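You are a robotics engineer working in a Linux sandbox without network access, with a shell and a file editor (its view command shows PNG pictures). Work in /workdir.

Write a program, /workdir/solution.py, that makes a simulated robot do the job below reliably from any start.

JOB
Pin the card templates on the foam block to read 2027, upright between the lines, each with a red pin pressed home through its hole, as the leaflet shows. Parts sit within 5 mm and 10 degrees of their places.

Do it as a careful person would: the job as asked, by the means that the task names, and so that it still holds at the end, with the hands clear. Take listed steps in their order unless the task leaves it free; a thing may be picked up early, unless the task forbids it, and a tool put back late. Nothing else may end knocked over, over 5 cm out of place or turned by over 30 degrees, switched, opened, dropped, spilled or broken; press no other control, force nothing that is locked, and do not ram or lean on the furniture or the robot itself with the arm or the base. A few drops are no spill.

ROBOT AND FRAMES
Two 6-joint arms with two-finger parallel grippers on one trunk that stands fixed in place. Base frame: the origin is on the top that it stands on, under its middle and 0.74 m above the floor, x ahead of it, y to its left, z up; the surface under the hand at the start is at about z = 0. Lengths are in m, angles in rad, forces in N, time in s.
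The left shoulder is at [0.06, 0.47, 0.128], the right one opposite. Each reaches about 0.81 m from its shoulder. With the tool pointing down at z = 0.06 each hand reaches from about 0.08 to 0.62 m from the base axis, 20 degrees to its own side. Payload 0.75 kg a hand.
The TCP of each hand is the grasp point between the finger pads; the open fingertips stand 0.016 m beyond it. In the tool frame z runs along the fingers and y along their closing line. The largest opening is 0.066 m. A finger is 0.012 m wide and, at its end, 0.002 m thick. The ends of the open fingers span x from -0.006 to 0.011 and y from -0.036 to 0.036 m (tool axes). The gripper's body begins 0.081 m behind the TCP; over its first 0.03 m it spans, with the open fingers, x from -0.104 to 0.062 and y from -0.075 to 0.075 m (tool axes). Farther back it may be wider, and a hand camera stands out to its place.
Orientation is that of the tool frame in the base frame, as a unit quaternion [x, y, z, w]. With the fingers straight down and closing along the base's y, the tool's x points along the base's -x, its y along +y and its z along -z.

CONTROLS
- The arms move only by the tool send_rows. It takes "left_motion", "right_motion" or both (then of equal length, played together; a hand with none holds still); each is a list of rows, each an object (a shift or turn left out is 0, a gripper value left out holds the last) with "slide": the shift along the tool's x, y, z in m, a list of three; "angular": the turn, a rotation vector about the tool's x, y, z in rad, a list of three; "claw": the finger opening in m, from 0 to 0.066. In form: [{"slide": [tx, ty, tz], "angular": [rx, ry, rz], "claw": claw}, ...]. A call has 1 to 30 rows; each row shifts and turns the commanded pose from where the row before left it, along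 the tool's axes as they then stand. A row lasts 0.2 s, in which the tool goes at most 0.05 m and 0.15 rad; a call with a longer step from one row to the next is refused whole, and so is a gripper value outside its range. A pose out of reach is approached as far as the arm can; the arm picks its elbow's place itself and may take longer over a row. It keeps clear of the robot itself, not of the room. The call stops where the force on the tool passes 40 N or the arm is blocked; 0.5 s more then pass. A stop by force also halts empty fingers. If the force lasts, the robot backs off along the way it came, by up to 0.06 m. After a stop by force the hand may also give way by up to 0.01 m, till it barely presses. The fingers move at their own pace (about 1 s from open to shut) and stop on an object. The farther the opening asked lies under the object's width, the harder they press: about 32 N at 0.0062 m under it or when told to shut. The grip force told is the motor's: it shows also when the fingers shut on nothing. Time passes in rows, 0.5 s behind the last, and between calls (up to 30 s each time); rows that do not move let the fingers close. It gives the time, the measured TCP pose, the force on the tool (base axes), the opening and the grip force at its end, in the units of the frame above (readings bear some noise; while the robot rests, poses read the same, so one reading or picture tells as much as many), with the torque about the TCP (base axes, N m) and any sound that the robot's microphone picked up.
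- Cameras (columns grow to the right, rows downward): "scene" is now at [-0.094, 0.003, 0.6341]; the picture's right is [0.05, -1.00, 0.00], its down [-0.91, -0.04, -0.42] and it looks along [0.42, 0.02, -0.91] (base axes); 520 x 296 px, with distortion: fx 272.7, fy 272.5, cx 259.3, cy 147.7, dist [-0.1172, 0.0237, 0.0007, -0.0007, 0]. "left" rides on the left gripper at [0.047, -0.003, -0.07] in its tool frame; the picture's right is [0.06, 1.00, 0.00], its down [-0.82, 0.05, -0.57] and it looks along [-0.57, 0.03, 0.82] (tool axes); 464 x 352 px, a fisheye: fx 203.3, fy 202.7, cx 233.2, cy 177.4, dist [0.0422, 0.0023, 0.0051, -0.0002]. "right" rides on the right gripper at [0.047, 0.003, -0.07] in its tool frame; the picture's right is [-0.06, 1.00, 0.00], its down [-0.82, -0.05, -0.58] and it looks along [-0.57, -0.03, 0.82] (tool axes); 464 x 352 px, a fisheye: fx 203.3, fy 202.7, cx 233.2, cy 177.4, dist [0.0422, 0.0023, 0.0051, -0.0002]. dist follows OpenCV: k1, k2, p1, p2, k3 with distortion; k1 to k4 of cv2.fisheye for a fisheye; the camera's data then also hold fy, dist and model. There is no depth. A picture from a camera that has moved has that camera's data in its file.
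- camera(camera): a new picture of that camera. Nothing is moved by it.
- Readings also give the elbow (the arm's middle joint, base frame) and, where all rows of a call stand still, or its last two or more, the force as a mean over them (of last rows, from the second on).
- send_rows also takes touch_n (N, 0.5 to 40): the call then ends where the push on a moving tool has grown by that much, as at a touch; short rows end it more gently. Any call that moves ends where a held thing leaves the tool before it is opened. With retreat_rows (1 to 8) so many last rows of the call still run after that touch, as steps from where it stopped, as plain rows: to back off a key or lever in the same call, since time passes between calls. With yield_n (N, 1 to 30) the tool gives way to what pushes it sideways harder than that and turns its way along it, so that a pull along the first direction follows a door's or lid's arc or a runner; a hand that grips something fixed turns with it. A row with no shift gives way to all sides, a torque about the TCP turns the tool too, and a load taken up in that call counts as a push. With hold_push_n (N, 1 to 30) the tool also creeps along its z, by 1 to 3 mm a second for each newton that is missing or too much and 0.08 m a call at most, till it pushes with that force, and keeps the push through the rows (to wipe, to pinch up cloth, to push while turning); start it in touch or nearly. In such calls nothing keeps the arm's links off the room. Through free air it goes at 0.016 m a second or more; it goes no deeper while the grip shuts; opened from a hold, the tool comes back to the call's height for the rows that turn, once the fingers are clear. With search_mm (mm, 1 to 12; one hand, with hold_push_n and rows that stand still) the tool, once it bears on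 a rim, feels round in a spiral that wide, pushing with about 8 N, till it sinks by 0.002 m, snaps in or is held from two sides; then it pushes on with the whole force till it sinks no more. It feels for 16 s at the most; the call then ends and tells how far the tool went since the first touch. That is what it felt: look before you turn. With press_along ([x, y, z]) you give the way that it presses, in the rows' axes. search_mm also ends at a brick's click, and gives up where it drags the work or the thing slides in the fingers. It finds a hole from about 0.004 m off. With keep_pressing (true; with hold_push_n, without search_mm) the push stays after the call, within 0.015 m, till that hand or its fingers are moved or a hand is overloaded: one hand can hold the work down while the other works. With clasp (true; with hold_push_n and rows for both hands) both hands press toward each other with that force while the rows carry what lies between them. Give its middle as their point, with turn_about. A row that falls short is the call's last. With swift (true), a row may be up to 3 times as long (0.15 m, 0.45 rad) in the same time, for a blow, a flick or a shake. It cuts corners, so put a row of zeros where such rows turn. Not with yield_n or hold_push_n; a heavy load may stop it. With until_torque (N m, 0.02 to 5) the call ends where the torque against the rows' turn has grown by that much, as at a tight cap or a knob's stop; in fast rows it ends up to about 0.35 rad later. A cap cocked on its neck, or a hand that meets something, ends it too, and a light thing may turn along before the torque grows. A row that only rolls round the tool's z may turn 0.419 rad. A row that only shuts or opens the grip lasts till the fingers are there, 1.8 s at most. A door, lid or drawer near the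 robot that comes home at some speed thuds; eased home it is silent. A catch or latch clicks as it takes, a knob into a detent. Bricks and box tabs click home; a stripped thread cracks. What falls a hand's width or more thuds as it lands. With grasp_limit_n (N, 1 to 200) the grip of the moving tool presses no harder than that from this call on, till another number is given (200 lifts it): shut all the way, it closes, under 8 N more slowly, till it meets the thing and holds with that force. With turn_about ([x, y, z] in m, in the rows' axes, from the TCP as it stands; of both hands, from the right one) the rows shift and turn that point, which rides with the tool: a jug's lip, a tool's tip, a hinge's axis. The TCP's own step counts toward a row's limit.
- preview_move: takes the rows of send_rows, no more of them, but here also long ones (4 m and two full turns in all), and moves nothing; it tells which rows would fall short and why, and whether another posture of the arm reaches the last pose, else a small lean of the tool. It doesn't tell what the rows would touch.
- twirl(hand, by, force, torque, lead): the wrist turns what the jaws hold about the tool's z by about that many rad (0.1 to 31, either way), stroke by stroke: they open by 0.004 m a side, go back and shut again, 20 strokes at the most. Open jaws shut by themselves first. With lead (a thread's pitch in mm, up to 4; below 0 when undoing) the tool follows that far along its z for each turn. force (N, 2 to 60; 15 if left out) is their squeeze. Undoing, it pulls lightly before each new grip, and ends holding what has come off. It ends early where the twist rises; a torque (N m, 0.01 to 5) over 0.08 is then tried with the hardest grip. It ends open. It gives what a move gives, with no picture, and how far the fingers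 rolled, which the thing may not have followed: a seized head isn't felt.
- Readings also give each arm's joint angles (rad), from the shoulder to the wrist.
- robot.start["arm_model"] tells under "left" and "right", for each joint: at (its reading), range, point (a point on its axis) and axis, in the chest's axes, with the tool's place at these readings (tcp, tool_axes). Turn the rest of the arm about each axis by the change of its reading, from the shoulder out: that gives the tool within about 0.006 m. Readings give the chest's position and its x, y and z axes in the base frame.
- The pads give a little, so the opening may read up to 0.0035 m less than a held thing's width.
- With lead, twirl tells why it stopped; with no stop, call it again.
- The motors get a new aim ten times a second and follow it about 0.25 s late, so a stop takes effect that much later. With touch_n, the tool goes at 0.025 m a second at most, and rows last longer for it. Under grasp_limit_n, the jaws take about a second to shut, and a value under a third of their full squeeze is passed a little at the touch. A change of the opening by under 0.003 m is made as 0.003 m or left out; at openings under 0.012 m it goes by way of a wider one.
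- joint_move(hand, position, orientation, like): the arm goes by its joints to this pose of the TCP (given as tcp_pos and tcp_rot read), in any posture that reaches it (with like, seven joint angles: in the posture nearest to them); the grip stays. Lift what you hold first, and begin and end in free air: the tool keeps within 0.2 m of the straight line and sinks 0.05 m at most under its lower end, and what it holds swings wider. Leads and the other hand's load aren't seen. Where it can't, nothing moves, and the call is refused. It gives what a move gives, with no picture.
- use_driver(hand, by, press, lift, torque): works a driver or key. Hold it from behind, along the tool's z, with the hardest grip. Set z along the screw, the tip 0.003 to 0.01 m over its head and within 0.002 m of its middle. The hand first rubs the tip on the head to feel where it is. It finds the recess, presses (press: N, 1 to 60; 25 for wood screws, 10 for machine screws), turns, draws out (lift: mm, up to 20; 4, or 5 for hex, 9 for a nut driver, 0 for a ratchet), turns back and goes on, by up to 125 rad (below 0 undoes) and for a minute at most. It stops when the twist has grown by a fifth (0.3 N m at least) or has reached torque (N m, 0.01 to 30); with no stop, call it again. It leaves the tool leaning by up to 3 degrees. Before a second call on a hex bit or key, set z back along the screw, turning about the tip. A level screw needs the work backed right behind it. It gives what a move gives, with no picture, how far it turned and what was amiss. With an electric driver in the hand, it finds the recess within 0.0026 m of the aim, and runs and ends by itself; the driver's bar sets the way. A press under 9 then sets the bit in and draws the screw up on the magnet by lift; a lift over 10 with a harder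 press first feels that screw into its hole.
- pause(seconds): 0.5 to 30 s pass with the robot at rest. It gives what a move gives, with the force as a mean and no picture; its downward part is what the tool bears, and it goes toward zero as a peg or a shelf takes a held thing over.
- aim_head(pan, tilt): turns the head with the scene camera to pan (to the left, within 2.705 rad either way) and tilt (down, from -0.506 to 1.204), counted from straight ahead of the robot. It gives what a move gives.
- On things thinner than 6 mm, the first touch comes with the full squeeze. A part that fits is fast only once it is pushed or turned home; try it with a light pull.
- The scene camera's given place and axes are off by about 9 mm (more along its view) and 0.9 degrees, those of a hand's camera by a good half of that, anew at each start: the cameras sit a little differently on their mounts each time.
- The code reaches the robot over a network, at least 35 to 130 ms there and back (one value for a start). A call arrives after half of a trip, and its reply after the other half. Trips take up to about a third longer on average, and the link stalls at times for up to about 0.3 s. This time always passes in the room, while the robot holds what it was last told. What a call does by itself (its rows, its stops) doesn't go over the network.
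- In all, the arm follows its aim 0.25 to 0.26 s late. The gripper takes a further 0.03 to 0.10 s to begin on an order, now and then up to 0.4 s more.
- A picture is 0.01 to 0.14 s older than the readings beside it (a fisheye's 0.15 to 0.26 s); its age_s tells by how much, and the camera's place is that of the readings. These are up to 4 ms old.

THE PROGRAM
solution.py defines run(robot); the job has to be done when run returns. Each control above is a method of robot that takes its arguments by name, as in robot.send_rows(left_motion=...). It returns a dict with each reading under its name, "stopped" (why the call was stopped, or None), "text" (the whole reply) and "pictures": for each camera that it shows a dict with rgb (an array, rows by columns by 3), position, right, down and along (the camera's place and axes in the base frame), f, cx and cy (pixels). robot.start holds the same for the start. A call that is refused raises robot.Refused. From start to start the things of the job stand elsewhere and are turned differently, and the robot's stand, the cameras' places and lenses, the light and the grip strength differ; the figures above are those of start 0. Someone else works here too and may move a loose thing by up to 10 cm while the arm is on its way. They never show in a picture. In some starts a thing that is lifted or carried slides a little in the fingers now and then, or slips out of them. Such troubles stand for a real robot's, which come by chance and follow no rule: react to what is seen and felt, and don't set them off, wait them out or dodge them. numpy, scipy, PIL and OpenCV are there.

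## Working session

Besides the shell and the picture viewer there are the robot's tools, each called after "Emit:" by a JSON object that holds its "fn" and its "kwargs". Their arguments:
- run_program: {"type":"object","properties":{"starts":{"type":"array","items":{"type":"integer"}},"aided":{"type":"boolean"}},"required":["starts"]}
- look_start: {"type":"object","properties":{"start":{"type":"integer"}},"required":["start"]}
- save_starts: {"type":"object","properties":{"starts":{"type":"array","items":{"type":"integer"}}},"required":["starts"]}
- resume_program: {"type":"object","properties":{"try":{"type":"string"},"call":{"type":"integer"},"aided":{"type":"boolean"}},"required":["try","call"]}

Start 0 reads:
clock: 0.0
left_tcp_pos: [0.3339, 0.1148, 0.2353]
left_tcp_rot: [0.002, 1.0, 0.008, -0.006]
left_ft_force: [0.5, -0.4, 0.1]
left_moment: [0.0, 0.02, 0.04]
left_opening: 0.066
left_grasp_force: 0.1
left_joint angles: [0.913, 0.34, 0.0, 1.084, 0.0, 1.74, 0.908]
left_elbow: [0.155, 0.3469, 0.3911]
right_tcp_pos: [0.3376, -0.099, 0.2347]
right_tcp_rot: [-0.004, 1.0, -0.009, -0.007]
right_ft_force: [-0.1, -0.8, -0.3]
right_moment: [-0.02, 0.01, 0.01]
right_opening: 0.066
right_grasp_force: 0.0
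right_joint angles: [0.929, 0.403, 0.0, 0.988, 0.002, 1.773, 0.918]
right_elbow: [0.1629, -0.332, 0.381]
chest position: [-0.0002, -0.0001, 0.128]
chest axes: [[1.0, 0.0004, 0.0], [-0.0004, 1.0, 0.0], [0.0, 0.0, 1.0]]
head pan, tilt: [0.045, 1.136]
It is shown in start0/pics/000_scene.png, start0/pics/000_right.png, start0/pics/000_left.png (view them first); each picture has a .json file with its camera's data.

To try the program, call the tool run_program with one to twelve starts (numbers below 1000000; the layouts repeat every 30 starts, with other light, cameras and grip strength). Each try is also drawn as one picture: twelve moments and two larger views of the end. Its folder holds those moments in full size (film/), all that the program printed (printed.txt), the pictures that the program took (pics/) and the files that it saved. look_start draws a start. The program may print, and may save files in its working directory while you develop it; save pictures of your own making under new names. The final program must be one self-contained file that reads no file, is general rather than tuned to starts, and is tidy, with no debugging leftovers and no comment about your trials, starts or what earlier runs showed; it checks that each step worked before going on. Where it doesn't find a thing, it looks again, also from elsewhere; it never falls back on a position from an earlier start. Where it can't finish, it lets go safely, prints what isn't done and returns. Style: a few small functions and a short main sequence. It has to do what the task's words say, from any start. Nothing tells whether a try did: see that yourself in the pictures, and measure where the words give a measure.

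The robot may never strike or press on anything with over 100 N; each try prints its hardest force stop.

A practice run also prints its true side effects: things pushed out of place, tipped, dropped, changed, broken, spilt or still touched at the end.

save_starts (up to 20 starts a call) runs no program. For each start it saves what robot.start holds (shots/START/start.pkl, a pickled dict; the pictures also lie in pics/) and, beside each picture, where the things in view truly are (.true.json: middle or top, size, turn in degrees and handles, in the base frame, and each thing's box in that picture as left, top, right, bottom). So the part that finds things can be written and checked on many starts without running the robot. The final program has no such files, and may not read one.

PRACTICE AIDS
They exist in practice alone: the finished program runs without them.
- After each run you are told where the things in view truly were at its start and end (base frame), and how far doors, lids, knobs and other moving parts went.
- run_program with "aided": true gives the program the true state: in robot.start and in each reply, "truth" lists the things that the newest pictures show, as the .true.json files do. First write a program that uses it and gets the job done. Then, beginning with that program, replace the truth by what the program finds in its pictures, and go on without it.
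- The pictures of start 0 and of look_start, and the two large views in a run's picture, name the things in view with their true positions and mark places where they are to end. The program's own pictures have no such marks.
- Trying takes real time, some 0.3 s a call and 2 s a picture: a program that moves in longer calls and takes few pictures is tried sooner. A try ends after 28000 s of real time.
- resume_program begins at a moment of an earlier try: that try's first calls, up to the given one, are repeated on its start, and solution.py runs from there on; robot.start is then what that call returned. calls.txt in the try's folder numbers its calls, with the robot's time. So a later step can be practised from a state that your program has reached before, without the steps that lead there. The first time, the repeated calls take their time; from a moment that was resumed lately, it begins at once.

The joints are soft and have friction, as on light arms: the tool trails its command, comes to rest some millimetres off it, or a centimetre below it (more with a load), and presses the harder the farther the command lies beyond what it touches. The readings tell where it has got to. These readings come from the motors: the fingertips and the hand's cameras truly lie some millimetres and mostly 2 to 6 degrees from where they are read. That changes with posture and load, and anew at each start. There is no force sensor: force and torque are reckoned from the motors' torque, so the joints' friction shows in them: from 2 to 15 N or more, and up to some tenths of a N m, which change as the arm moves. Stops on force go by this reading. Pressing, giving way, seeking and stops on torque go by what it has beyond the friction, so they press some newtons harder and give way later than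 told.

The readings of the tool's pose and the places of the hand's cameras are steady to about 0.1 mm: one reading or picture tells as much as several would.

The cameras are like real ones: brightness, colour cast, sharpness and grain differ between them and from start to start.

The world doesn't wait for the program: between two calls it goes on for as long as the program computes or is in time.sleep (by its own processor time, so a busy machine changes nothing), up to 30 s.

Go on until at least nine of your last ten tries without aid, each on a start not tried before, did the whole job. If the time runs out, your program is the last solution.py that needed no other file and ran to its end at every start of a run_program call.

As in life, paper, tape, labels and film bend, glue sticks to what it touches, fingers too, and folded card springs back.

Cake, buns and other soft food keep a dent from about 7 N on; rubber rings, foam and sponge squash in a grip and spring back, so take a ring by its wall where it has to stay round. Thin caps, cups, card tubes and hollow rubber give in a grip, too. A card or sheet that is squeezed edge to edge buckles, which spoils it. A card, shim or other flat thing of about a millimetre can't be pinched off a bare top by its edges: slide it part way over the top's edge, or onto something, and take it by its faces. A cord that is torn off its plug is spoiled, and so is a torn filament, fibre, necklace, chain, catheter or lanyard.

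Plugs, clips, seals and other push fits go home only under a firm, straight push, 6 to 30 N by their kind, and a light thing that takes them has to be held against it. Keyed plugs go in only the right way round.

```bash
cd /workdir; ls -laR . | head -50; cat start0/pics/*.json; nproc; python3 -V; python3 -c "import cv2, scipy, numpy; print(cv2.__version__, scipy.__version__, numpy.__version__)"
```

```text
.:
total 16
drwxr-xr-x  4 agent agent 4096 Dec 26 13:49 .
drwxr-xr-x 22 root  root  4096 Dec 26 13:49 ..
drwxr-xr-x  2 agent agent 4096 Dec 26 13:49 pics
drwxr-xr-x  3 agent agent 4096 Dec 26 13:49 start0

./pics:
total 8
drwxr-xr-x 2 agent agent 4096 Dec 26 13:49 .
drwxr-xr-x 4 agent agent 4096 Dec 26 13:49 ..

./start0:
total 12
drwxr-xr-x 3 agent agent 4096 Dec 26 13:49 .
drwxr-xr-x 4 agent agent 4096 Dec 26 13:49 ..
drwxr-xr-x 2 agent agent 4096 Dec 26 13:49 pics

./start0/pics:
total 732
drwxr-xr-x 2 agent agent   4096 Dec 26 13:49 .
drwxr-xr-x 3 agent agent   4096 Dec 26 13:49 ..
-rw-r--r-- 1 agent agent    274 Jan  1  1970 000_left.json
-rw-r--r-- 1 agent agent 252451 Jan  1  1970 000_left.png
-rw-r--r-- 1 agent agent    275 Jan  1  1970 000_right.json
-rw-r--r-- 1 agent agent 220417 Jan  1  1970 000_right.png
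-rw-r--r-- 1 agent agent    276 Jan  1  1970 000_scene.json
-rw-r--r-- 1 agent agent 251161 Jan  1  1970 000_scene.png
{"position": [0.2882, 0.1107, 0.3057], "right": [-0.0554, 0.9983, 0.0172], "down": [0.8248, 0.0361, 0.5642], "along": [0.5627, 0.0455, -0.8254], "f": 203.3, "cx": 233.2, "cy": 177.4, "fy": 202.7, "dist": [0.0422, 0.0023, 0.0051, -0.0002], "model": "fisheye", "age_s": 0.185}{"position": [0.2907, -0.0963, 0.3053], "right": [0.0508, 0.9986, -0.0175], "down": [0.8252, -0.032, 0.5639], "along": [0.5625, -0.043, -0.8256], "f": 203.3, "cx": 233.2, "cy": 177.4, "fy": 202.7, "dist": [0.0422, 0.0023, 0.0051, -0.0002], "model": "fisheye", "age_s": 0.183}{"position": [-0.094, 0.003, 0.6341], "right": [0.0466, -0.9989, 0.0], "down": [-0.9059, -0.0422, -0.4213], "along": [0.4208, 0.0196, -0.9069], "f": 272.7, "cx": 259.3, "cy": 147.7, "fy": 272.5, "dist": [-0.1172, 0.0237, 0.0007, -0.0007, 0], "model": "radial", "age_s": 0.048}2
Python 3.13.15
4.12.0 1.16.1 2.3.5
```

View /workdir/start0/pics/000_scene.png

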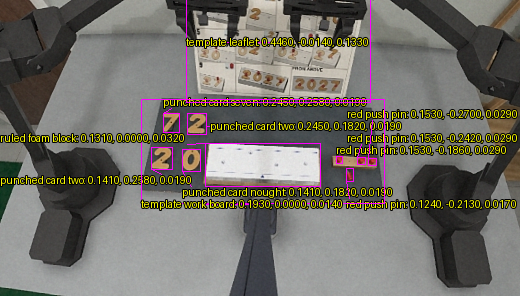

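View /workdir/start0/pics/000_right.png

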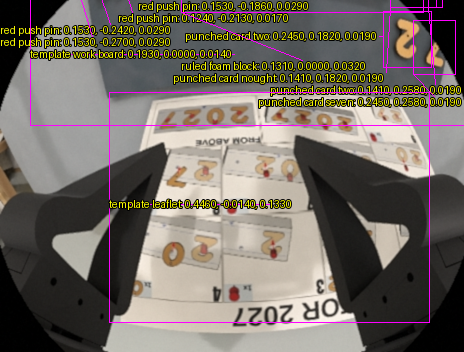

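View /workdir/start0/pics/000_left.png

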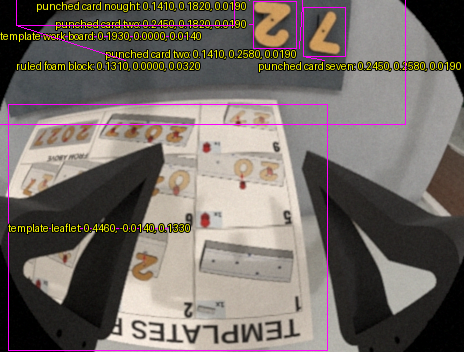

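Emit:
{"fn": "save_starts", "kwargs": {"starts": [0,1,2,3,4,5,6,7,8,9,10,11]}}

```text
shots/0: start.pkl, pics/000_scene.true.json, pics/000_right.true.json, pics/000_left.true.json
shots/1: start.pkl, pics/000_scene.true.json, pics/000_right.true.json, pics/000_left.true.json
shots/2: start.pkl, pics/000_scene.true.json, pics/000_right.true.json, pics/000_left.true.json
shots/3: start.pkl, pics/000_scene.true.json, pics/000_right.true.json, pics/000_left.true.json
shots/4: start.pkl, pics/000_scene.true.json, pics/000_right.true.json, pics/000_left.true.json
shots/5: start.pkl, pics/000_scene.true.json, pics/000_right.true.json, pics/000_left.true.json
shots/6: start.pkl, pics/000_scene.true.json, pics/000_right.true.json, pics/000_left.true.json
shots/7: start.pkl, pics/000_scene.true.json, pics/000_right.true.json, pics/000_left.true.json
shots/8: start.pkl, pics/000_scene.true.json, pics/000_right.true.json, pics/000_left.true.json
shots/9: start.pkl, pics/000_scene.true.json, pics/000_right.true.json, pics/000_left.true.json
shots/10: start.pkl, pics/000_scene.true.json, pics/000_right.true.json, pics/000_left.true.json
shots/11: start.pkl, pics/000_scene.true.json, pics/000_right.true.json, pics/000_left.true.json
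```

Emit:
{"fn": "look_start", "kwargs": {"start": 1}}

```text
clock: 0.0
left_tcp_pos: [0.3228, 0.1437, 0.2356]
left_tcp_rot: [0.003, 1.0, 0.008, -0.007]
left_ft_force: [0.5, 0.4, 0.4]
left_moment: [0.04, -0.03, 0.05]
left_opening: 0.0659
left_grasp_force: 0.0
left_joint angles: [0.892, 0.223, 0.0, 1.255, 0.002, 1.686, 0.887]
left_elbow: [0.138, 0.3729, 0.4071]
right_tcp_pos: [0.318, -0.1528, 0.2358]
right_tcp_rot: [-0.003, 1.0, -0.008, -0.007]
right_ft_force: [0.4, 0.3, 0.1]
right_moment: [0.02, 0.01, -0.01]
right_opening: 0.0659
right_grasp_force: 0.2
right_joint angles: [0.888, 0.187, 0.0, 1.306, 0.002, 1.672, 0.881]
right_elbow: [0.1321, -0.3821, 0.412]
chest position: [-0.0001, 0.0, 0.128]
chest axes: [[1.0, 0.0, 0.0], [0.0, 1.0, 0.0], [0.0, 0.0, 1.0]]
head pan, tilt: [-0.086, 1.175]
pictures: runs/002_start1/pics/000_scene.png, runs/002_start1/pics/000_right.png, runs/002_start1/pics/000_left.png
```

```bash
cd /workdir; ls -R shots/0 runs; cat shots/0/pics/000_scene.true.json; echo; python3 -c "
import pickle
s=pickle.load(open('shots/0/start.pkl','rb'))
for k,v in s.items():
    if k=='pictures':
        for c,p in v.items(): print(c,{a:(b.shape if a=='rgb' else b) for a,b in p.items()})
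    else: print(k,':',v)
"
```

```text
runs:
002_start1

runs/002_start1:
pics

runs/002_start1/pics:
000_left.json
000_left.png
000_right.json
000_right.png
000_scene.json
000_scene.png

shots/0:
pics
start.pkl

shots/0/pics:
000_left.json
000_left.png
000_left.true.json
000_right.json
000_right.png
000_right.true.json
000_scene.json
000_scene.png
000_scene.true.json
{"time_s": 0.0, "things": [{"name": "punched card two", "centre": [0.245, 0.182, 0.019], "size": [0.046, 0.059, 0.002], "yaw": -90.0, "tilt": 0, "foot_top_z": [0.018, 0.02], "box": [187, 113, 206, 134]}, {"name": "punched card nought", "centre": [0.141, 0.182, 0.019], "size": [0.045, 0.058, 0.002], "yaw": -90.0, "tilt": 0, "foot_top_z": [0.018, 0.02], "box": [182, 149, 200, 171]}, {"name": "punched card two", "centre": [0.141, 0.258, 0.019], "size": [0.046, 0.059, 0.002], "yaw": -90.0, "tilt": 0, "foot_top_z": [0.018, 0.02], "box": [151, 147, 172, 169]}, {"name": "punched card seven", "centre": [0.245, 0.258, 0.019], "size": [0.046, 0.058, 0.002], "yaw": -90.0, "tilt": 0, "foot_top_z": [0.018, 0.02], "box": [163, 113, 179, 132]}, {"name": "red push pin", "centre": [0.153, -0.186, 0.029], "size": [0.013, 0.013, 0.032], "yaw": -90.0, "tilt": 0, "foot_top_z": [0.013, 0.046], "box": [336, 156, 342, 163]}, {"name": "red push pin", "centre": [0.124, -0.213, 0.017], "size": [0.013, 0.013, 0.032], "yaw": 16.0, "tilt": 90, "foot_top_z": [0.011, 0.024], "box": [346, 168, 353, 181]}, {"name": "red push pin", "centre": [0.153, -0.242, 0.029], "size": [0.013, 0.013, 0.032], "yaw": -90.0, "tilt": 0, "foot_top_z": [0.013, 0.046], "box": [357, 157, 365, 164]}, {"name": "red push pin", "centre": [0.153, -0.27, 0.029], "size": [0.013, 0.013, 0.032], "yaw": -90.0, "tilt": 0, "foot_top_z": [0.013, 0.046], "box": [368, 158, 376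, 165]}, {"name": "template leaflet", "centre": [0.446, -0.014, 0.133], "size": [0.42, 0.193, 0.265], "yaw": -91.0, "tilt": 0, "foot_top_z": [0.0, 0.265], "box": [186, -15, 370, 102]}, {"name": "template work board", "centre": [0.193, 0.0, 0.014], "size": [0.6, 0.27, 0.028], "yaw": -90.0, "tilt": 0, "foot_top_z": [0.0, 0.028], "box": [141, 99, 384, 203]}, {"name": "ruled foam block", "centre": [0.131, 0.0, 0.032], "size": [0.264, 0.084, 0.042], "yaw": -90.0, "tilt": 0, "foot_top_z": [0.011, 0.053], "box": [205, 143, 320, 186]}]}
stopped : None
text : clock: 0.0
left_tcp_pos: [0.3339, 0.1148, 0.2353]
left_tcp_rot: [0.002, 1.0, 0.008, -0.006]
left_ft_force: [0.5, -0.4, 0.1]
left_moment: [0.0, 0.02, 0.04]
left_opening: 0.066
left_grasp_force: 0.1
left_joint angles: [0.913, 0.34, 0.0, 1.084, 0.0, 1.74, 0.908]
left_elbow: [0.155, 0.3469, 0.3911]
right_tcp_pos: [0.3376, -0.099, 0.2347]
right_tcp_rot: [-0.004, 1.0, -0.009, -0.007]
right_ft_force: [-0.1, -0.8, -0.3]
right_moment: [-0.02, 0.01, 0.01]
right_opening: 0.066
right_grasp_force: 0.0
right_joint angles: [0.929, 0.403, 0.0, 0.988, 0.002, 1.773, 0.918]
right_elbow: [0.1629, -0.332, 0.381]
chest position: [-0.0002, -0.0001, 0.128]
chest axes: [[1.0, 0.0004, 0.0], [-0.0004, 1.0, 0.0], [0.0, 0.0, 1.0]]
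head pan, tilt: [0.045, 1.136]
clock : 0.0
left_tcp_pos : [0.3339, 0.1148, 0.2353]
left_tcp_rot : [0.002, 1.0, 0.008, -0.006]
left_ft_force : [0.5, -0.4, 0.1]
left_moment : [0.0, 0.02, 0.04]
left_opening : 0.066
left_grasp_force : 0.1
left_joint angles : [0.913, 0.34, 0.0, 1.084, 0.0, 1.74, 0.908]
left_elbow : [0.155, 0.3469, 0.3911]
right_tcp_pos : [0.3376, -0.099, 0.2347]
right_tcp_rot : [-0.004, 1.0, -0.009, -0.007]
right_ft_force : [-0.1, -0.8, -0.3]
right_moment : [-0.02, 0.01, 0.01]
right_opening : 0.066
right_grasp_force : 0.0
right_joint angles : [0.929, 0.403, 0.0, 0.988, 0.002, 1.773, 0.918]
right_elbow : [0.1629, -0.332, 0.381]
chest position : [-0.0002, -0.0001, 0.128]
chest axes : [[1.0, 0.0004, 0.0], [-0.0004, 1.0, 0.0], [0.0, 0.0, 1.0]]
head pan, tilt : [0.045, 1.136]
scene {'position': array([-0.094 ,  0.003 ,  0.6341]), 'right': array([ 0.0466, -0.9989,  0.    ]), 'down': array([-0.9059, -0.0422, -0.4213]), 'along': array([ 0.4208,  0.0196, -0.9069]), 'f': 272.7, 'cx': 259.3, 'cy': 147.7, 'fy': 272.5, 'dist': array([-0.1172,  0.0237,  0.0007, -0.0007,  0.    ]), 'model': 'radial', 'age_s': 0.048, 'rgb': (296, 520, 3)}
right {'position': array([ 0.2907, -0.0963,  0.3053]), 'right': array([ 0.0508,  0.9986, -0.0175]), 'down': array([ 0.8252, -0.032 ,  0.5639]), 'along': array([ 0.5625, -0.043 , -0.8256]), 'f': 203.3, 'cx': 233.2, 'cy': 177.4, 'fy': 202.7, 'dist': array([ 0.0422,  0.0023,  0.0051, -0.0002]), 'model': 'fisheye', 'age_s': 0.183, 'rgb': (352, 464, 3)}
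left {'position': array([0.2882, 0.1107, 0.3057]), 'right': array([-0.0554,  0.9983,  0.0172]), 'down': array([0.8248, 0.0361, 0.5642]), 'along': array([ 0.5627,  0.0455, -0.8254]), 'f': 203.3, 'cx': 233.2, 'cy': 177.4, 'fy': 202.7, 'dist': array([ 0.0422,  0.0023,  0.0051, -0.0002]), 'model': 'fisheye', 'age_s': 0.185, 'rgb': (352, 464, 3)}
arm_model : {'left': {'at': [0.91333, 0.33947, 0.0, 1.0842, 0.0007, 1.7394, 0.90827], 'range': [[-3.05433, 3.05433], [-1.81514, 1.22173], [0.0, 0.0], [0.03491, 3.10669], [-3.05433, 3.05433], [-1.8326, 2.19911], [-3.05433, 3.05433]], 'point': [[0.06, 0.47, -0.048], [0.06, 0.47, 0.0], [0.06, 0.47, 0.0], [0.1554, 0.3465, 0.2631], [0.2763, 0.1899, 0.2924], [0.3367, 0.1116, 0.3071], [0.3353, 0.1133, 0.2024]], 'axis': [[0.0, 0.0, -1.0], [0.7915, 0.6111, 0.0], [0.0, 0.0, 0.0], [0.7915, 0.6111, 0.0], [-0.6045, 0.783, -0.1466], [0.7916, 0.6111, -0.0007], [0.0136, -0.0165, 0.9998]], 'slides': [False, False, False, False, False, False, False], 'tcp': [0.3341, 0.1149, 0.1074], 'tool_axes': [[-0.9999, 0.0043, 0.0129], [0.0045, 0.9999, 0.0164], [-0.0128, 0.0165, -0.9998]]}, 'right': {'at': [0.92782, 0.40282, 0.0, 0.98786, 0.00122, 1.77308, 0.91822], 'range': [[-3.05433, 3.05433], [-1.81514, 1.22173], [0.0, 0.0], [0.03491, 3.10669], [-3.05433, 3.05433], [-1.8326, 2.19911], [-3.05433, 3.05433]], 'point': [[0.06, -0.47, -0.048], [0.06, -0.47, 0.0], [0.06, -0.47, 0.0], [0.1634, -0.332, 0.2527], [0.2813, -0.1746, 0.2885], [0.3403, -0.0958, 0.3065], [0.3388, -0.0976, 0.2017]], 'axis': [[0.0, 0.0, 1.0], [-0.8003, 0.5995, 0.0], [0.0, 0.0, 0.0], [-0.8003, 0.5995, 0.0], [0.5898, 0.7874, 0.1792], [-0.8005, 0.5994, 0.0011], [-0.0141, -0.0169, -0.9998]], 'slides': [False, False, False, False, False, False, False], 'tcp': [0.3376, -0.0992, 0.1068], 'tool_axes':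 [[-0.9999, -0.009, 0.0135], [-0.0092, 0.9998, -0.0168], [-0.0133, -0.0169, -0.9998]]}}
```

```bash
cd /workdir; mkdir -p v; python3 -c "
import cv2,numpy as np
im=cv2.imread('shots/0/pics/000_scene.png')
cv2.imwrite('v/a.png',cv2.resize(im[0:220,120:400],None,fx=5,fy=5,interpolation=cv2.INTER_CUBIC))
ims=[cv2.imread(f'shots/{i}/pics/000_scene.png') for i in range(12)]
cv2.imwrite('v/b.png',np.vstack([np.hstack(ims[i:i+3]) for i in range(0,12,3)]))
"
```

```text
(no output)
```

View /workdir/v/a.png

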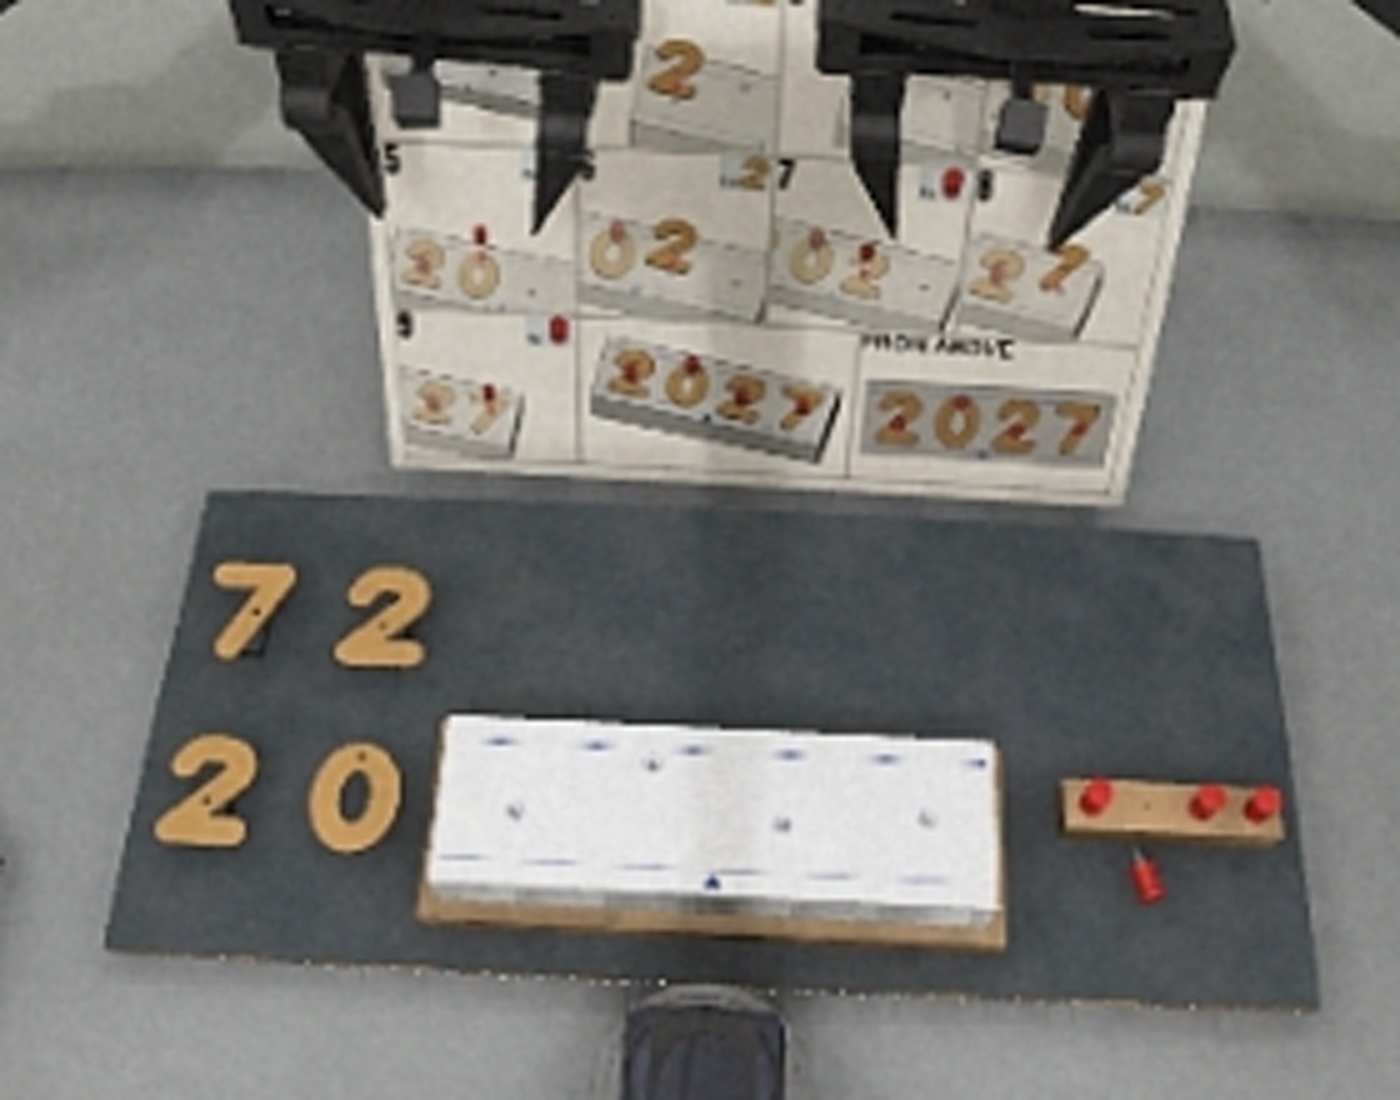

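View /workdir/v/b.png

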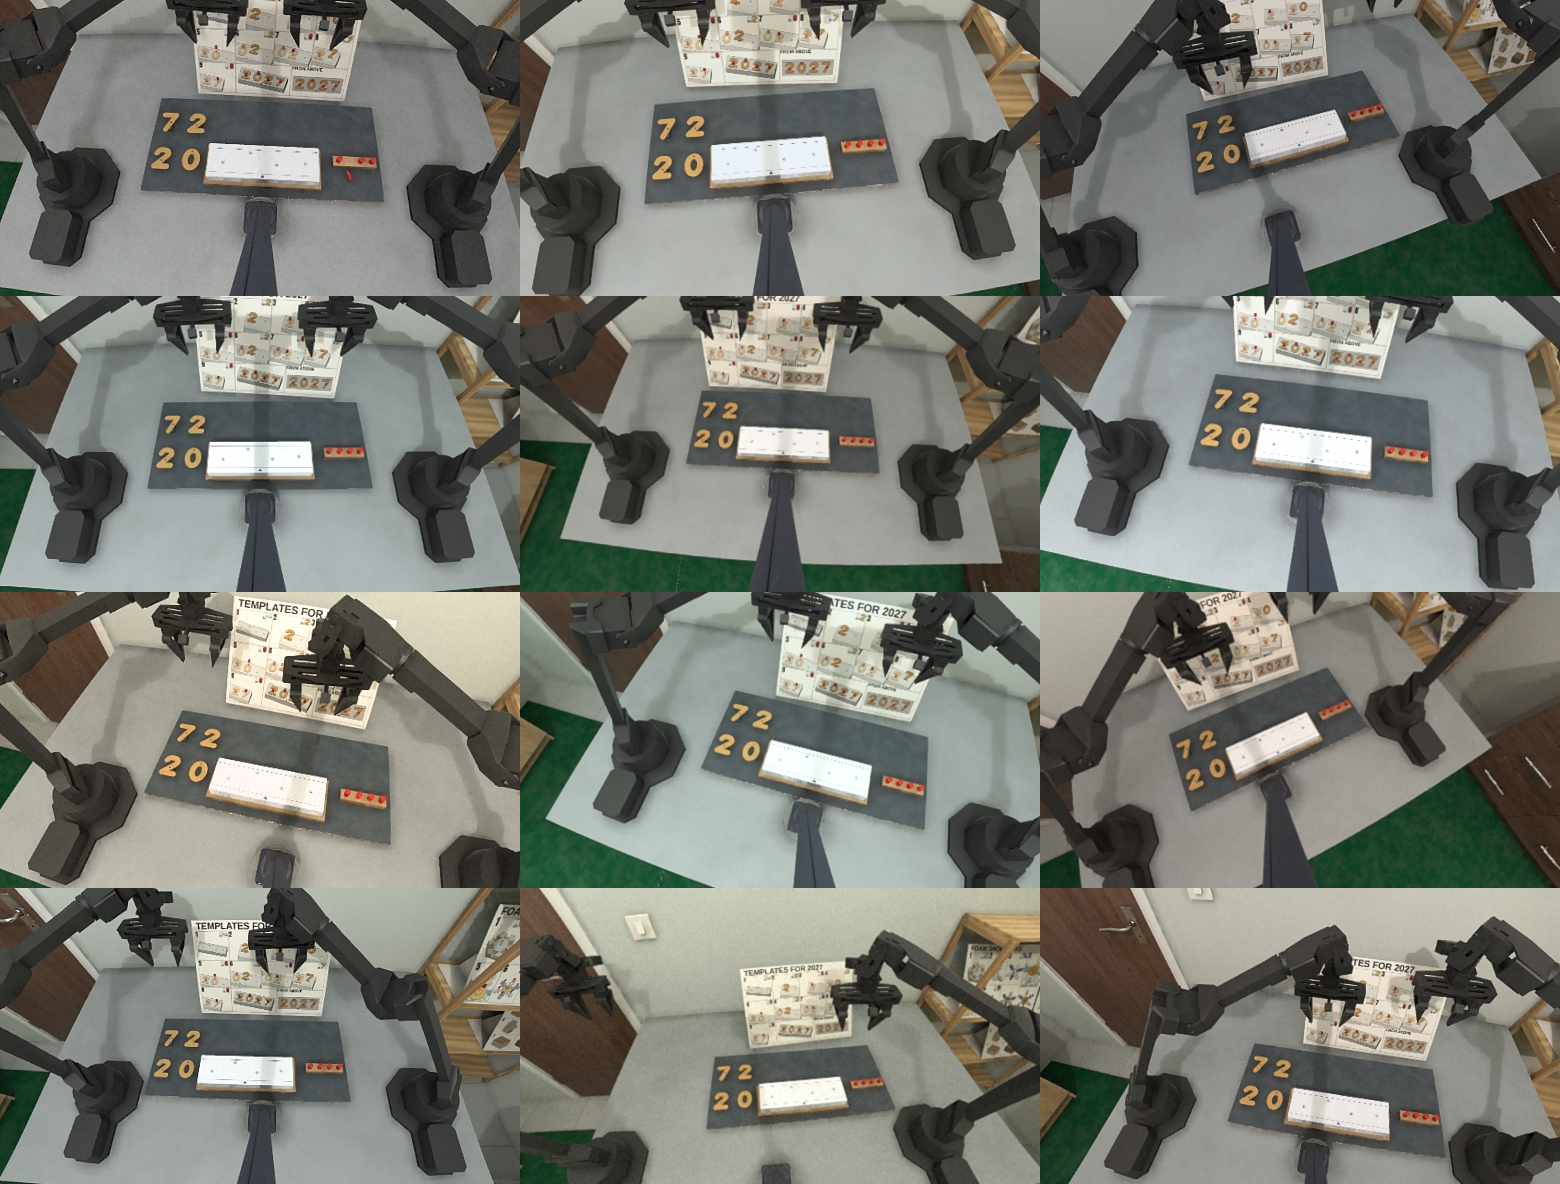

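Emit:
{"fn": "save_starts", "kwargs": {"starts": [12,13,14,15,16,17,18,19,20,21,22,23,24,25,26,27,28,29]}}

```text
shots/12: start.pkl, pics/000_scene.true.json, pics/000_right.true.json, pics/000_left.true.json
shots/13: start.pkl, pics/000_scene.true.json, pics/000_right.true.json, pics/000_left.true.json
shots/14: start.pkl, pics/000_scene.true.json, pics/000_right.true.json, pics/000_left.true.json
shots/15: start.pkl, pics/000_scene.true.json, pics/000_right.true.json, pics/000_left.true.json
shots/16: start.pkl, pics/000_scene.true.json, pics/000_right.true.json, pics/000_left.true.json
shots/17: start.pkl, pics/000_scene.true.json, pics/000_right.true.json, pics/000_left.true.json
shots/18: start.pkl, pics/000_scene.true.json, pics/000_right.true.json, pics/000_left.true.json
shots/19: start.pkl, pics/000_scene.true.json, pics/000_right.true.json, pics/000_left.true.json
shots/20: start.pkl, pics/000_scene.true.json, pics/000_right.true.json, pics/000_left.true.json
shots/21: start.pkl, pics/000_scene.true.json, pics/000_right.true.json, pics/000_left.true.json
shots/22: start.pkl, pics/000_scene.true.json, pics/000_right.true.json, pics/000_left.true.json
shots/23: start.pkl, pics/000_scene.true.json, pics/000_right.true.json, pics/000_left.true.json
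shots/24: start.pkl, pics/000_scene.true.json, pics/000_right.true.json, pics/000_left.true.json
shots/25: start.pkl, pics/000_scene.true.json, pics/000_right.true.json, pics/000_left.true.json
shots/26: start.pkl, pics/000_scene.true.json, pics/000_right.true.json, pics/000_left.true.json
shots/27: start.pkl, pics/000_scene.true.json, pics/000_right.true.json, pics/000_left.true.json
shots/28: start.pkl, pics/000_scene.true.json, pics/000_right.true.json, pics/000_left.true.json
shots/29: start.pkl, pics/000_scene.true.json, pics/000_right.true.json, pics/000_left.true.json
```

```bash
cd /workdir; python3 -c "
import json,pickle,numpy as np
for i in range(30):
    t=json.load(open(f'shots/{i}/pics/000_scene.true.json'))['things']
    s=pickle.load(open(f'shots/{i}/start.pkl','rb'))
    print(i,'L',s['left_tcp_pos'],'R',s['right_tcp_pos'],s['head pan, tilt'],s['pictures']['scene']['position'],s['pictures']['scene']['f'],s['pictures']['left']['f'], s['arm_model']['left']['point'][1])
    print('    ',' | '.join(f\"{x['name'].split()[-1]} {x['centre'][0]*1000:.0f},{x['centre'][1]*1000:.0f},{x['centre'][2]*1000:.0f} y{x['yaw']:.0f}\"+(' T%d'%x['tilt'] if x['tilt'] else '') for x in t))
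"
```

```text
0 L [0.3339, 0.1148, 0.2353] R [0.3376, -0.099, 0.2347] [0.045, 1.136] [-0.094   0.003   0.6341] 272.7 203.3 [0.06, 0.47, 0.0]
     two 245,182,19 y-90 | nought 141,182,19 y-90 | two 141,258,19 y-90 | seven 245,258,19 y-90 | pin 153,-186,29 y-90 | pin 124,-213,17 y16 T90 | pin 153,-242,29 y-90 | pin 153,-270,29 y-90 | leaflet 446,-14,133 y-91 | board 193,0,14 y-90 | block 131,0,32 y-90
1 L [0.3228, 0.1437, 0.2356] R [0.318, -0.1528, 0.2358] [-0.086, 1.175] [-0.0974 -0.0053  0.6319] 280.3 203.3 [0.06, 0.47, 0.0]
     two 245,182,19 y-90 | nought 141,182,19 y-90 | two 141,258,19 y-90 | seven 245,258,19 y-90 | pin 153,-186,29 y-90 | pin 153,-214,29 y-90 | pin 153,-242,29 y-90 | pin 153,-270,29 y-90 | leaflet 465,2,133 y-93 | board 193,0,14 y-90 | block 131,0,32 y-90
2 L [0.2867, 0.0263, 0.2336] R [0.3881, -0.3769, 0.2864] [-0.314, 1.101] [-0.0946 -0.0213  0.6367] 245.2 203.3 [0.06, 0.47, 0.0]
     two 345,82,19 y-90 | nought 241,82,19 y-90 | two 241,158,19 y-90 | seven 345,158,19 y-90 | pin 253,-286,29 y-90 | pin 253,-314,29 y-90 | pin 253,-342,29 y-90 | pin 253,-370,29 y-90 | block 231,-100,32 y-90 | board 293,-100,14 y-90 | leaflet 553,-76,133 y-93
3 L [0.3263, 0.1346, 0.2348] R [0.3169, -0.1543, 0.2363] [0.016, 1.143] [-0.0946  0.001   0.6339] 245.1 203.3 [0.06, 0.47, 0.0]
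     two 245,182,19 y-90 | nought 141,182,19 y-90 | two 141,258,19 y-90 | seven 245,258,19 y-90 | pin 153,-186,29 y-90 | pin 153,-214,29 y-90 | pin 153,-242,29 y-90 | pin 153,-270,29 y-90 | leaflet 456,-30,133 y-94 | board 193,0,14 y-90 | block 131,0,32 y-90
4 L [0.3188, 0.1534, 0.2692] R [0.3285, -0.1262, 0.2351] [0.063, 1.201] [-0.0996  0.0037  0.6302] 212.3 203.3 [0.06, 0.47, 0.0]
     two 245,182,19 y-90 | nought 141,182,19 y-90 | two 141,258,19 y-90 | seven 245,258,19 y-90 | pin 153,-186,29 y-90 | pin 153,-214,29 y-90 | pin 153,-242,29 y-90 | pin 153,-270,29 y-90 | leaflet 445,68,133 y-91 | board 193,0,14 y-90 | block 131,0,32 y-90
5 L [0.316, 0.1588, 0.2811] R [0.3301, -0.1228, 0.2349] [0.136, 1.201] [-0.1     0.0081  0.6303] 269.0 203.3 [0.06, 0.47, 0.0]
     two 245,182,19 y-90 | nought 141,182,19 y-90 | two 141,258,19 y-90 | seven 245,258,19 y-90 | pin 153,-186,29 y-90 | pin 153,-214,29 y-90 | pin 153,-242,29 y-90 | pin 153,-270,29 y-90 | leaflet 479,43,133 y-90 | board 193,0,14 y-90 | block 131,0,32 y-90
6 L [0.3413, 0.2424, 0.258] R [0.2851, -0.0314, 0.2343] [0.227, 0.983] [-0.0842  0.0175  0.6453] 279.0 203.3 [0.06, 0.47, 0.0]
     two 295,232,19 y-90 | nought 191,232,19 y-90 | two 191,308,19 y-90 | seven 295,308,19 y-90 | pin 203,-136,29 y-90 | pin 203,-164,29 y-90 | pin 203,-192,29 y-90 | pin 203,-220,29 y-90 | block 181,50,32 y-90 | board 243,50,14 y-90 | leaflet 530,21,133 y-91
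7 L [0.3269, 0.1337, 0.2623] R [0.3259, -0.1342, 0.2352] [0.293, 1.108] [-0.0946  0.0197  0.6362] 253.0 203.3 [0.06, 0.47, 0.0]
     two 245,182,19 y-90 | nought 141,182,19 y-90 | two 141,258,19 y-90 | seven 245,258,19 y-90 | pin 153,-186,29 y-90 | pin 153,-214,29 y-90 | pin 153,-242,29 y-90 | pin 153,-270,29 y-90 | leaflet 455,-32,133 y-87 | board 193,0,14 y-90 | block 131,0,32 y-90
8 L [0.287, 0.0198, 0.2336] R [0.278, -0.2196, 0.3241] [-0.459, 1.201] [-0.1057 -0.0268  0.6302] 213.3 203.3 [0.06, 0.47, 0.0]
     two 245,132,19 y-90 | nought 141,132,19 y-90 | two 141,208,19 y-90 | seven 245,208,19 y-90 | pin 153,-236,29 y-90 | pin 153,-264,29 y-90 | pin 153,-292,29 y-90 | pin 153,-320,29 y-90 | leaflet 474,-48,133 y-93 | board 193,-50,14 y-90 | block 131,-50,32 y-90
9 L [0.334, 0.2526, 0.2679] R [0.3488, -0.0434, 0.2338] [0.03, 1.049] [-0.0871  0.0021  0.6404] 223.4 203.3 [0.06, 0.47, 0.0]
     two 245,232,19 y-90 | nought 141,232,19 y-90 | two 141,308,19 y-90 | seven 245,308,19 y-90 | pin 153,-136,29 y-90 | pin 153,-164,29 y-90 | pin 153,-192,29 y-90 | pin 153,-220,29 y-90 | leaflet 451,13,133 y-91 | board 193,50,14 y-90 | block 131,50,32 y-90
10 L [0.3964, 0.4713, 0.2895] R [0.2751, -0.2225, 0.2982] [-0.091, 0.831] [-0.0726 -0.008   0.658 ] 213.6 203.3 [0.06, 0.47, 0.0]Traceback (most recent call last):
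  File "<string>", line 7, in <module>
    print('    ',' | '.join(f"{x['name'].split()[-1]} {x['centre'][0]*1000:.0f},{x['centre'][1]*1000:.0f},{x['centre'][2]*1000:.0f} y{x['yaw']:.0f}"+(' T%d'%x['tilt'] if x['tilt'] else '') for x in t))
                 ~~~~~~~~~~^^^^^^^^^^^^^^^^^^^^^^^^^^^^^^^^^^^^^^^^^^^^^^^^^^^^^^^^^^^^^^^^^^^^^^^^^^^^^^^^^^^^^^^^^^^^^^^^^^^^^^^^^^^^^^^^^^^^^^^^^^^^^^^^^^^^^^^^^^^^^^^^^^^^^^^^^^^^^^^^^^^^^^^^^^^^^
  File "<string>", line 7, in <genexpr>
    print('    ',' | '.join(f"{x['name'].split()[-1]} {x['centre'][0]*1000:.0f},{x['centre'][1]*1000:.0f},{x['centre'][2]*1000:.0f} y{x['yaw']:.0f}"+(' T%d'%x['tilt'] if x['tilt'] else '') for x in t))
                                                                                                                                      ~^^^^^^^
KeyError: 'yaw'
```

```bash
cd /workdir; python3 -c "
import json,pickle,numpy as np
for i in range(10,30):
    t=json.load(open(f'shots/{i}/pics/000_scene.true.json'))['things']
    s=pickle.load(open(f'shots/{i}/start.pkl','rb'))
    print(i,'L',s['left_tcp_pos'],'R',s['right_tcp_pos'],s['head pan, tilt'],s['pictures']['scene']['f'])
    print('    ',' | '.join(f\"{x['name'].split()[-1]} {x['centre'][0]*1000:.0f},{x['centre'][1]*1000:.0f},{x['centre'][2]*1000:.0f}\"+(' y%.0f'%x['yaw'] if x.get('yaw',-90)!=-90 else '')+(' T%d'%x['tilt'] if x.get('tilt') else '') for x in t if x['name'].split()[-1] in ('pin','block','leaflet','nought') or 'yaw' not in x))
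import cv2
ims=[cv2.imread(f'shots/{i}/pics/000_scene.png') for i in range(12,30)]
cv2.imwrite('v/b.png',np.vstack([np.hstack(ims[i:i+3]) for i in range(0,18,3)]))
"
```

```text
10 L [0.3964, 0.4713, 0.2895] R [0.2751, -0.2225, 0.2982] [-0.091, 0.831] 213.6
     nought 241,82,19 | pin 253,-286,29 | pin 253,-314,29 | pin 253,-342,29 | pin 253,-370,29 | block 231,-100,32 | leaflet 570,-138,133 y-86 | lever 722,762,281
11 L [0.2877, 0.0187, 0.2339] R [0.2794, -0.2169, 0.2928] [0.176, 0.93] 228.6
     nought 141,132,19 | pin 153,-236,29 | pin 153,-264,29 | pin 153,-292,29 | pin 153,-320,29 | block 131,-50,32 | leaflet 458,-123,133
12 L [0.3209, 0.1476, 0.2352] R [0.3364, -0.1014, 0.2342] [-0.279, 1.201] 232.4
     nought 141,182,19 | pin 153,-186,29 | pin 153,-214,29 | pin 153,-242,29 | pin 153,-270,29 | leaflet 471,57,133 y-89 | block 131,0,32
13 L [0.3133, 0.1644, 0.2355] R [0.3121, -0.1647, 0.2358] [0.0, 1.201] 278.4
     nought 141,182,19 | pin 153,-186,29 | pin 153,-214,29 | pin 153,-242,29 | pin 153,-270,29 | leaflet 450,-16,133 y-88 | block 131,0,32
14 L [0.319, 0.1521, 0.2356] R [0.3287, -0.1274, 0.2563] [0.126, 1.093] 230.6
     nought 141,182,19 | pin 153,-186,29 | pin 153,-214,29 | pin 153,-242,29 | pin 153,-270,29 | leaflet 461,60,133 y-85 | block 131,0,32
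15 L [0.3136, 0.163, 0.2355] R [0.3113, -0.1653, 0.236] [0.185, 0.871] 223.3
     nought 191,182,19 | pin 203,-186,29 | pin 203,-214,29 | pin 203,-242,29 | pin 203,-270,29 | leaflet 509,-53,133 y-86 | block 181,0,32
16 L [0.3279, 0.1314, 0.2348] R [0.3366, -0.1026, 0.2345] [-0.152, 1.108] 222.6
     nought 141,182,19 | pin 153,-186,29 | pin 153,-214,29 | pin 153,-242,29 | pin 153,-270,29 | leaflet 477,-80,133 y-92 | block 131,0,32
17 L [0.3087, 0.1724, 0.2355] R [0.3141, -0.1607, 0.2603] [0.265, 1.131] 228.6
     nought 141,182,19 | pin 153,-186,29 | pin 153,-214,29 | pin 153,-242,29 | pin 153,-270,29 | leaflet 462,-23,133 y-93 | block 131,0,32
18 L [0.3351, 0.2501, 0.2366] R [0.3476, -0.0527, 0.2338] [0.367, 1.138] 241.5
     nought 141,232,19 | pin 153,-136,29 | pin 153,-164,29 | pin 153,-192,29 | pin 153,-220,29 | leaflet 458,35,133 y-91 | block 131,50,32
19 L [0.2738, 0.0923, 0.2787] R [0.3277, -0.1308, 0.2725] [-0.269, 1.201] 248.3
     nought 141,182,19 | pin 153,-186,29 | pin 153,-214,29 | pin 153,-242,29 | pin 153,-270,29 | leaflet 471,-34,133 | block 131,0,32
20 L [0.3316, 0.1217, 0.235] R [0.3174, -0.1544, 0.2873] [0.204, 1.131] 246.8
     nought 141,182,19 | pin 153,-186,29 | pin 153,-214,29 | pin 153,-242,29 | pin 153,-270,29 | leaflet 466,-60,133 y-85 | block 131,0,32
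21 L [0.3348, 0.1122, 0.2345] R [0.3306, -0.1217, 0.2352] [0.084, 1.026] 273.4
     nought 191,182,19 | pin 203,-186,29 | pin 203,-214,29 | pin 203,-242,29 | pin 203,-270,29 | leaflet 511,24,133 y-88 | block 181,0,32
22 L [0.3267, 0.1329, 0.2348] R [0.335, -0.109, 0.2349] [0.344, 1.14] 220.1
     nought 191,182,19 | pin 203,-186,29 | pin 203,-214,29 | pin 203,-242,29 | pin 203,-270,29 | leaflet 515,26,133 y-92 | block 181,0,32
23 L [0.3107, 0.2818, 0.3325] R [0.2861, -0.0191, 0.2343] [0.03, 1.054] 271.9
     nought 141,232,19 | pin 153,-136,29 | pin 153,-164,29 | pin 153,-192,29 | pin 153,-220,29 | block 131,50,32 | leaflet 472,154,133 y-88
24 L [0.3103, 0.2819, 0.3178] R [0.3947, -0.47, 0.2022] [0.489, 1.016] 208.9
     nought 141,232,19 | pin 153,-136,29 | pin 153,-164,29 | pin 153,-192,29 | pin 153,-220,29 | leaflet 471,48,133 y-91 | block 131,50,32 | leaflet 469,-874,213
25 L [0.2865, 0.208, 0.3176] R [0.3429, -0.0786, 0.234] [0.162, 1.047] 240.1
     nought 241,232,19 | pin 253,-136,29 | pin 253,-164,29 | pin 253,-192,29 | pin 253,-220,29 | block 231,50,32 | leaflet 557,99,133 y-87
26 L [0.3085, 0.2843, 0.338] R [0.2859, -0.0257, 0.2342] [0.077, 0.871] 211.4
     nought 241,282,19 | pin 253,-86,29 | pin 253,-114,29 | pin 253,-142,29 | pin 253,-170,29 | block 231,100,32 | leaflet 571,173,133 y-91
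27 L [0.3146, 0.1611, 0.2357] R [0.2736, -0.09, 0.2855] [-0.316, 1.002] 229.2
     nought 141,182,19 | pin 153,-186,29 | pin 153,-214,29 | pin 153,-242,29 | pin 153,-270,29 | leaflet 466,-29,133 y-93 | block 131,0,32
28 L [0.4033, 0.421, 0.2692] R [0.2858, -0.0312, 0.2343] [0.094, 0.969] 216.2
     nought 141,232,19 | pin 153,-136,29 | pin 153,-164,29 | pin 153,-192,29 | pin 153,-220,29 | leaflet 472,32,133 y-92 | block 131,50,32
29 L [0.3497, 0.2292, 0.2362] R [0.2761, -0.0827, 0.2852] [-0.089, 1.201] 249.5
     nought 241,232,19 | pin 253,-136,29 | pin 253,-164,29 | pin 253,-192,29 | pin 253,-220,29 | block 231,50,32 | leaflet 573,-53,133
```

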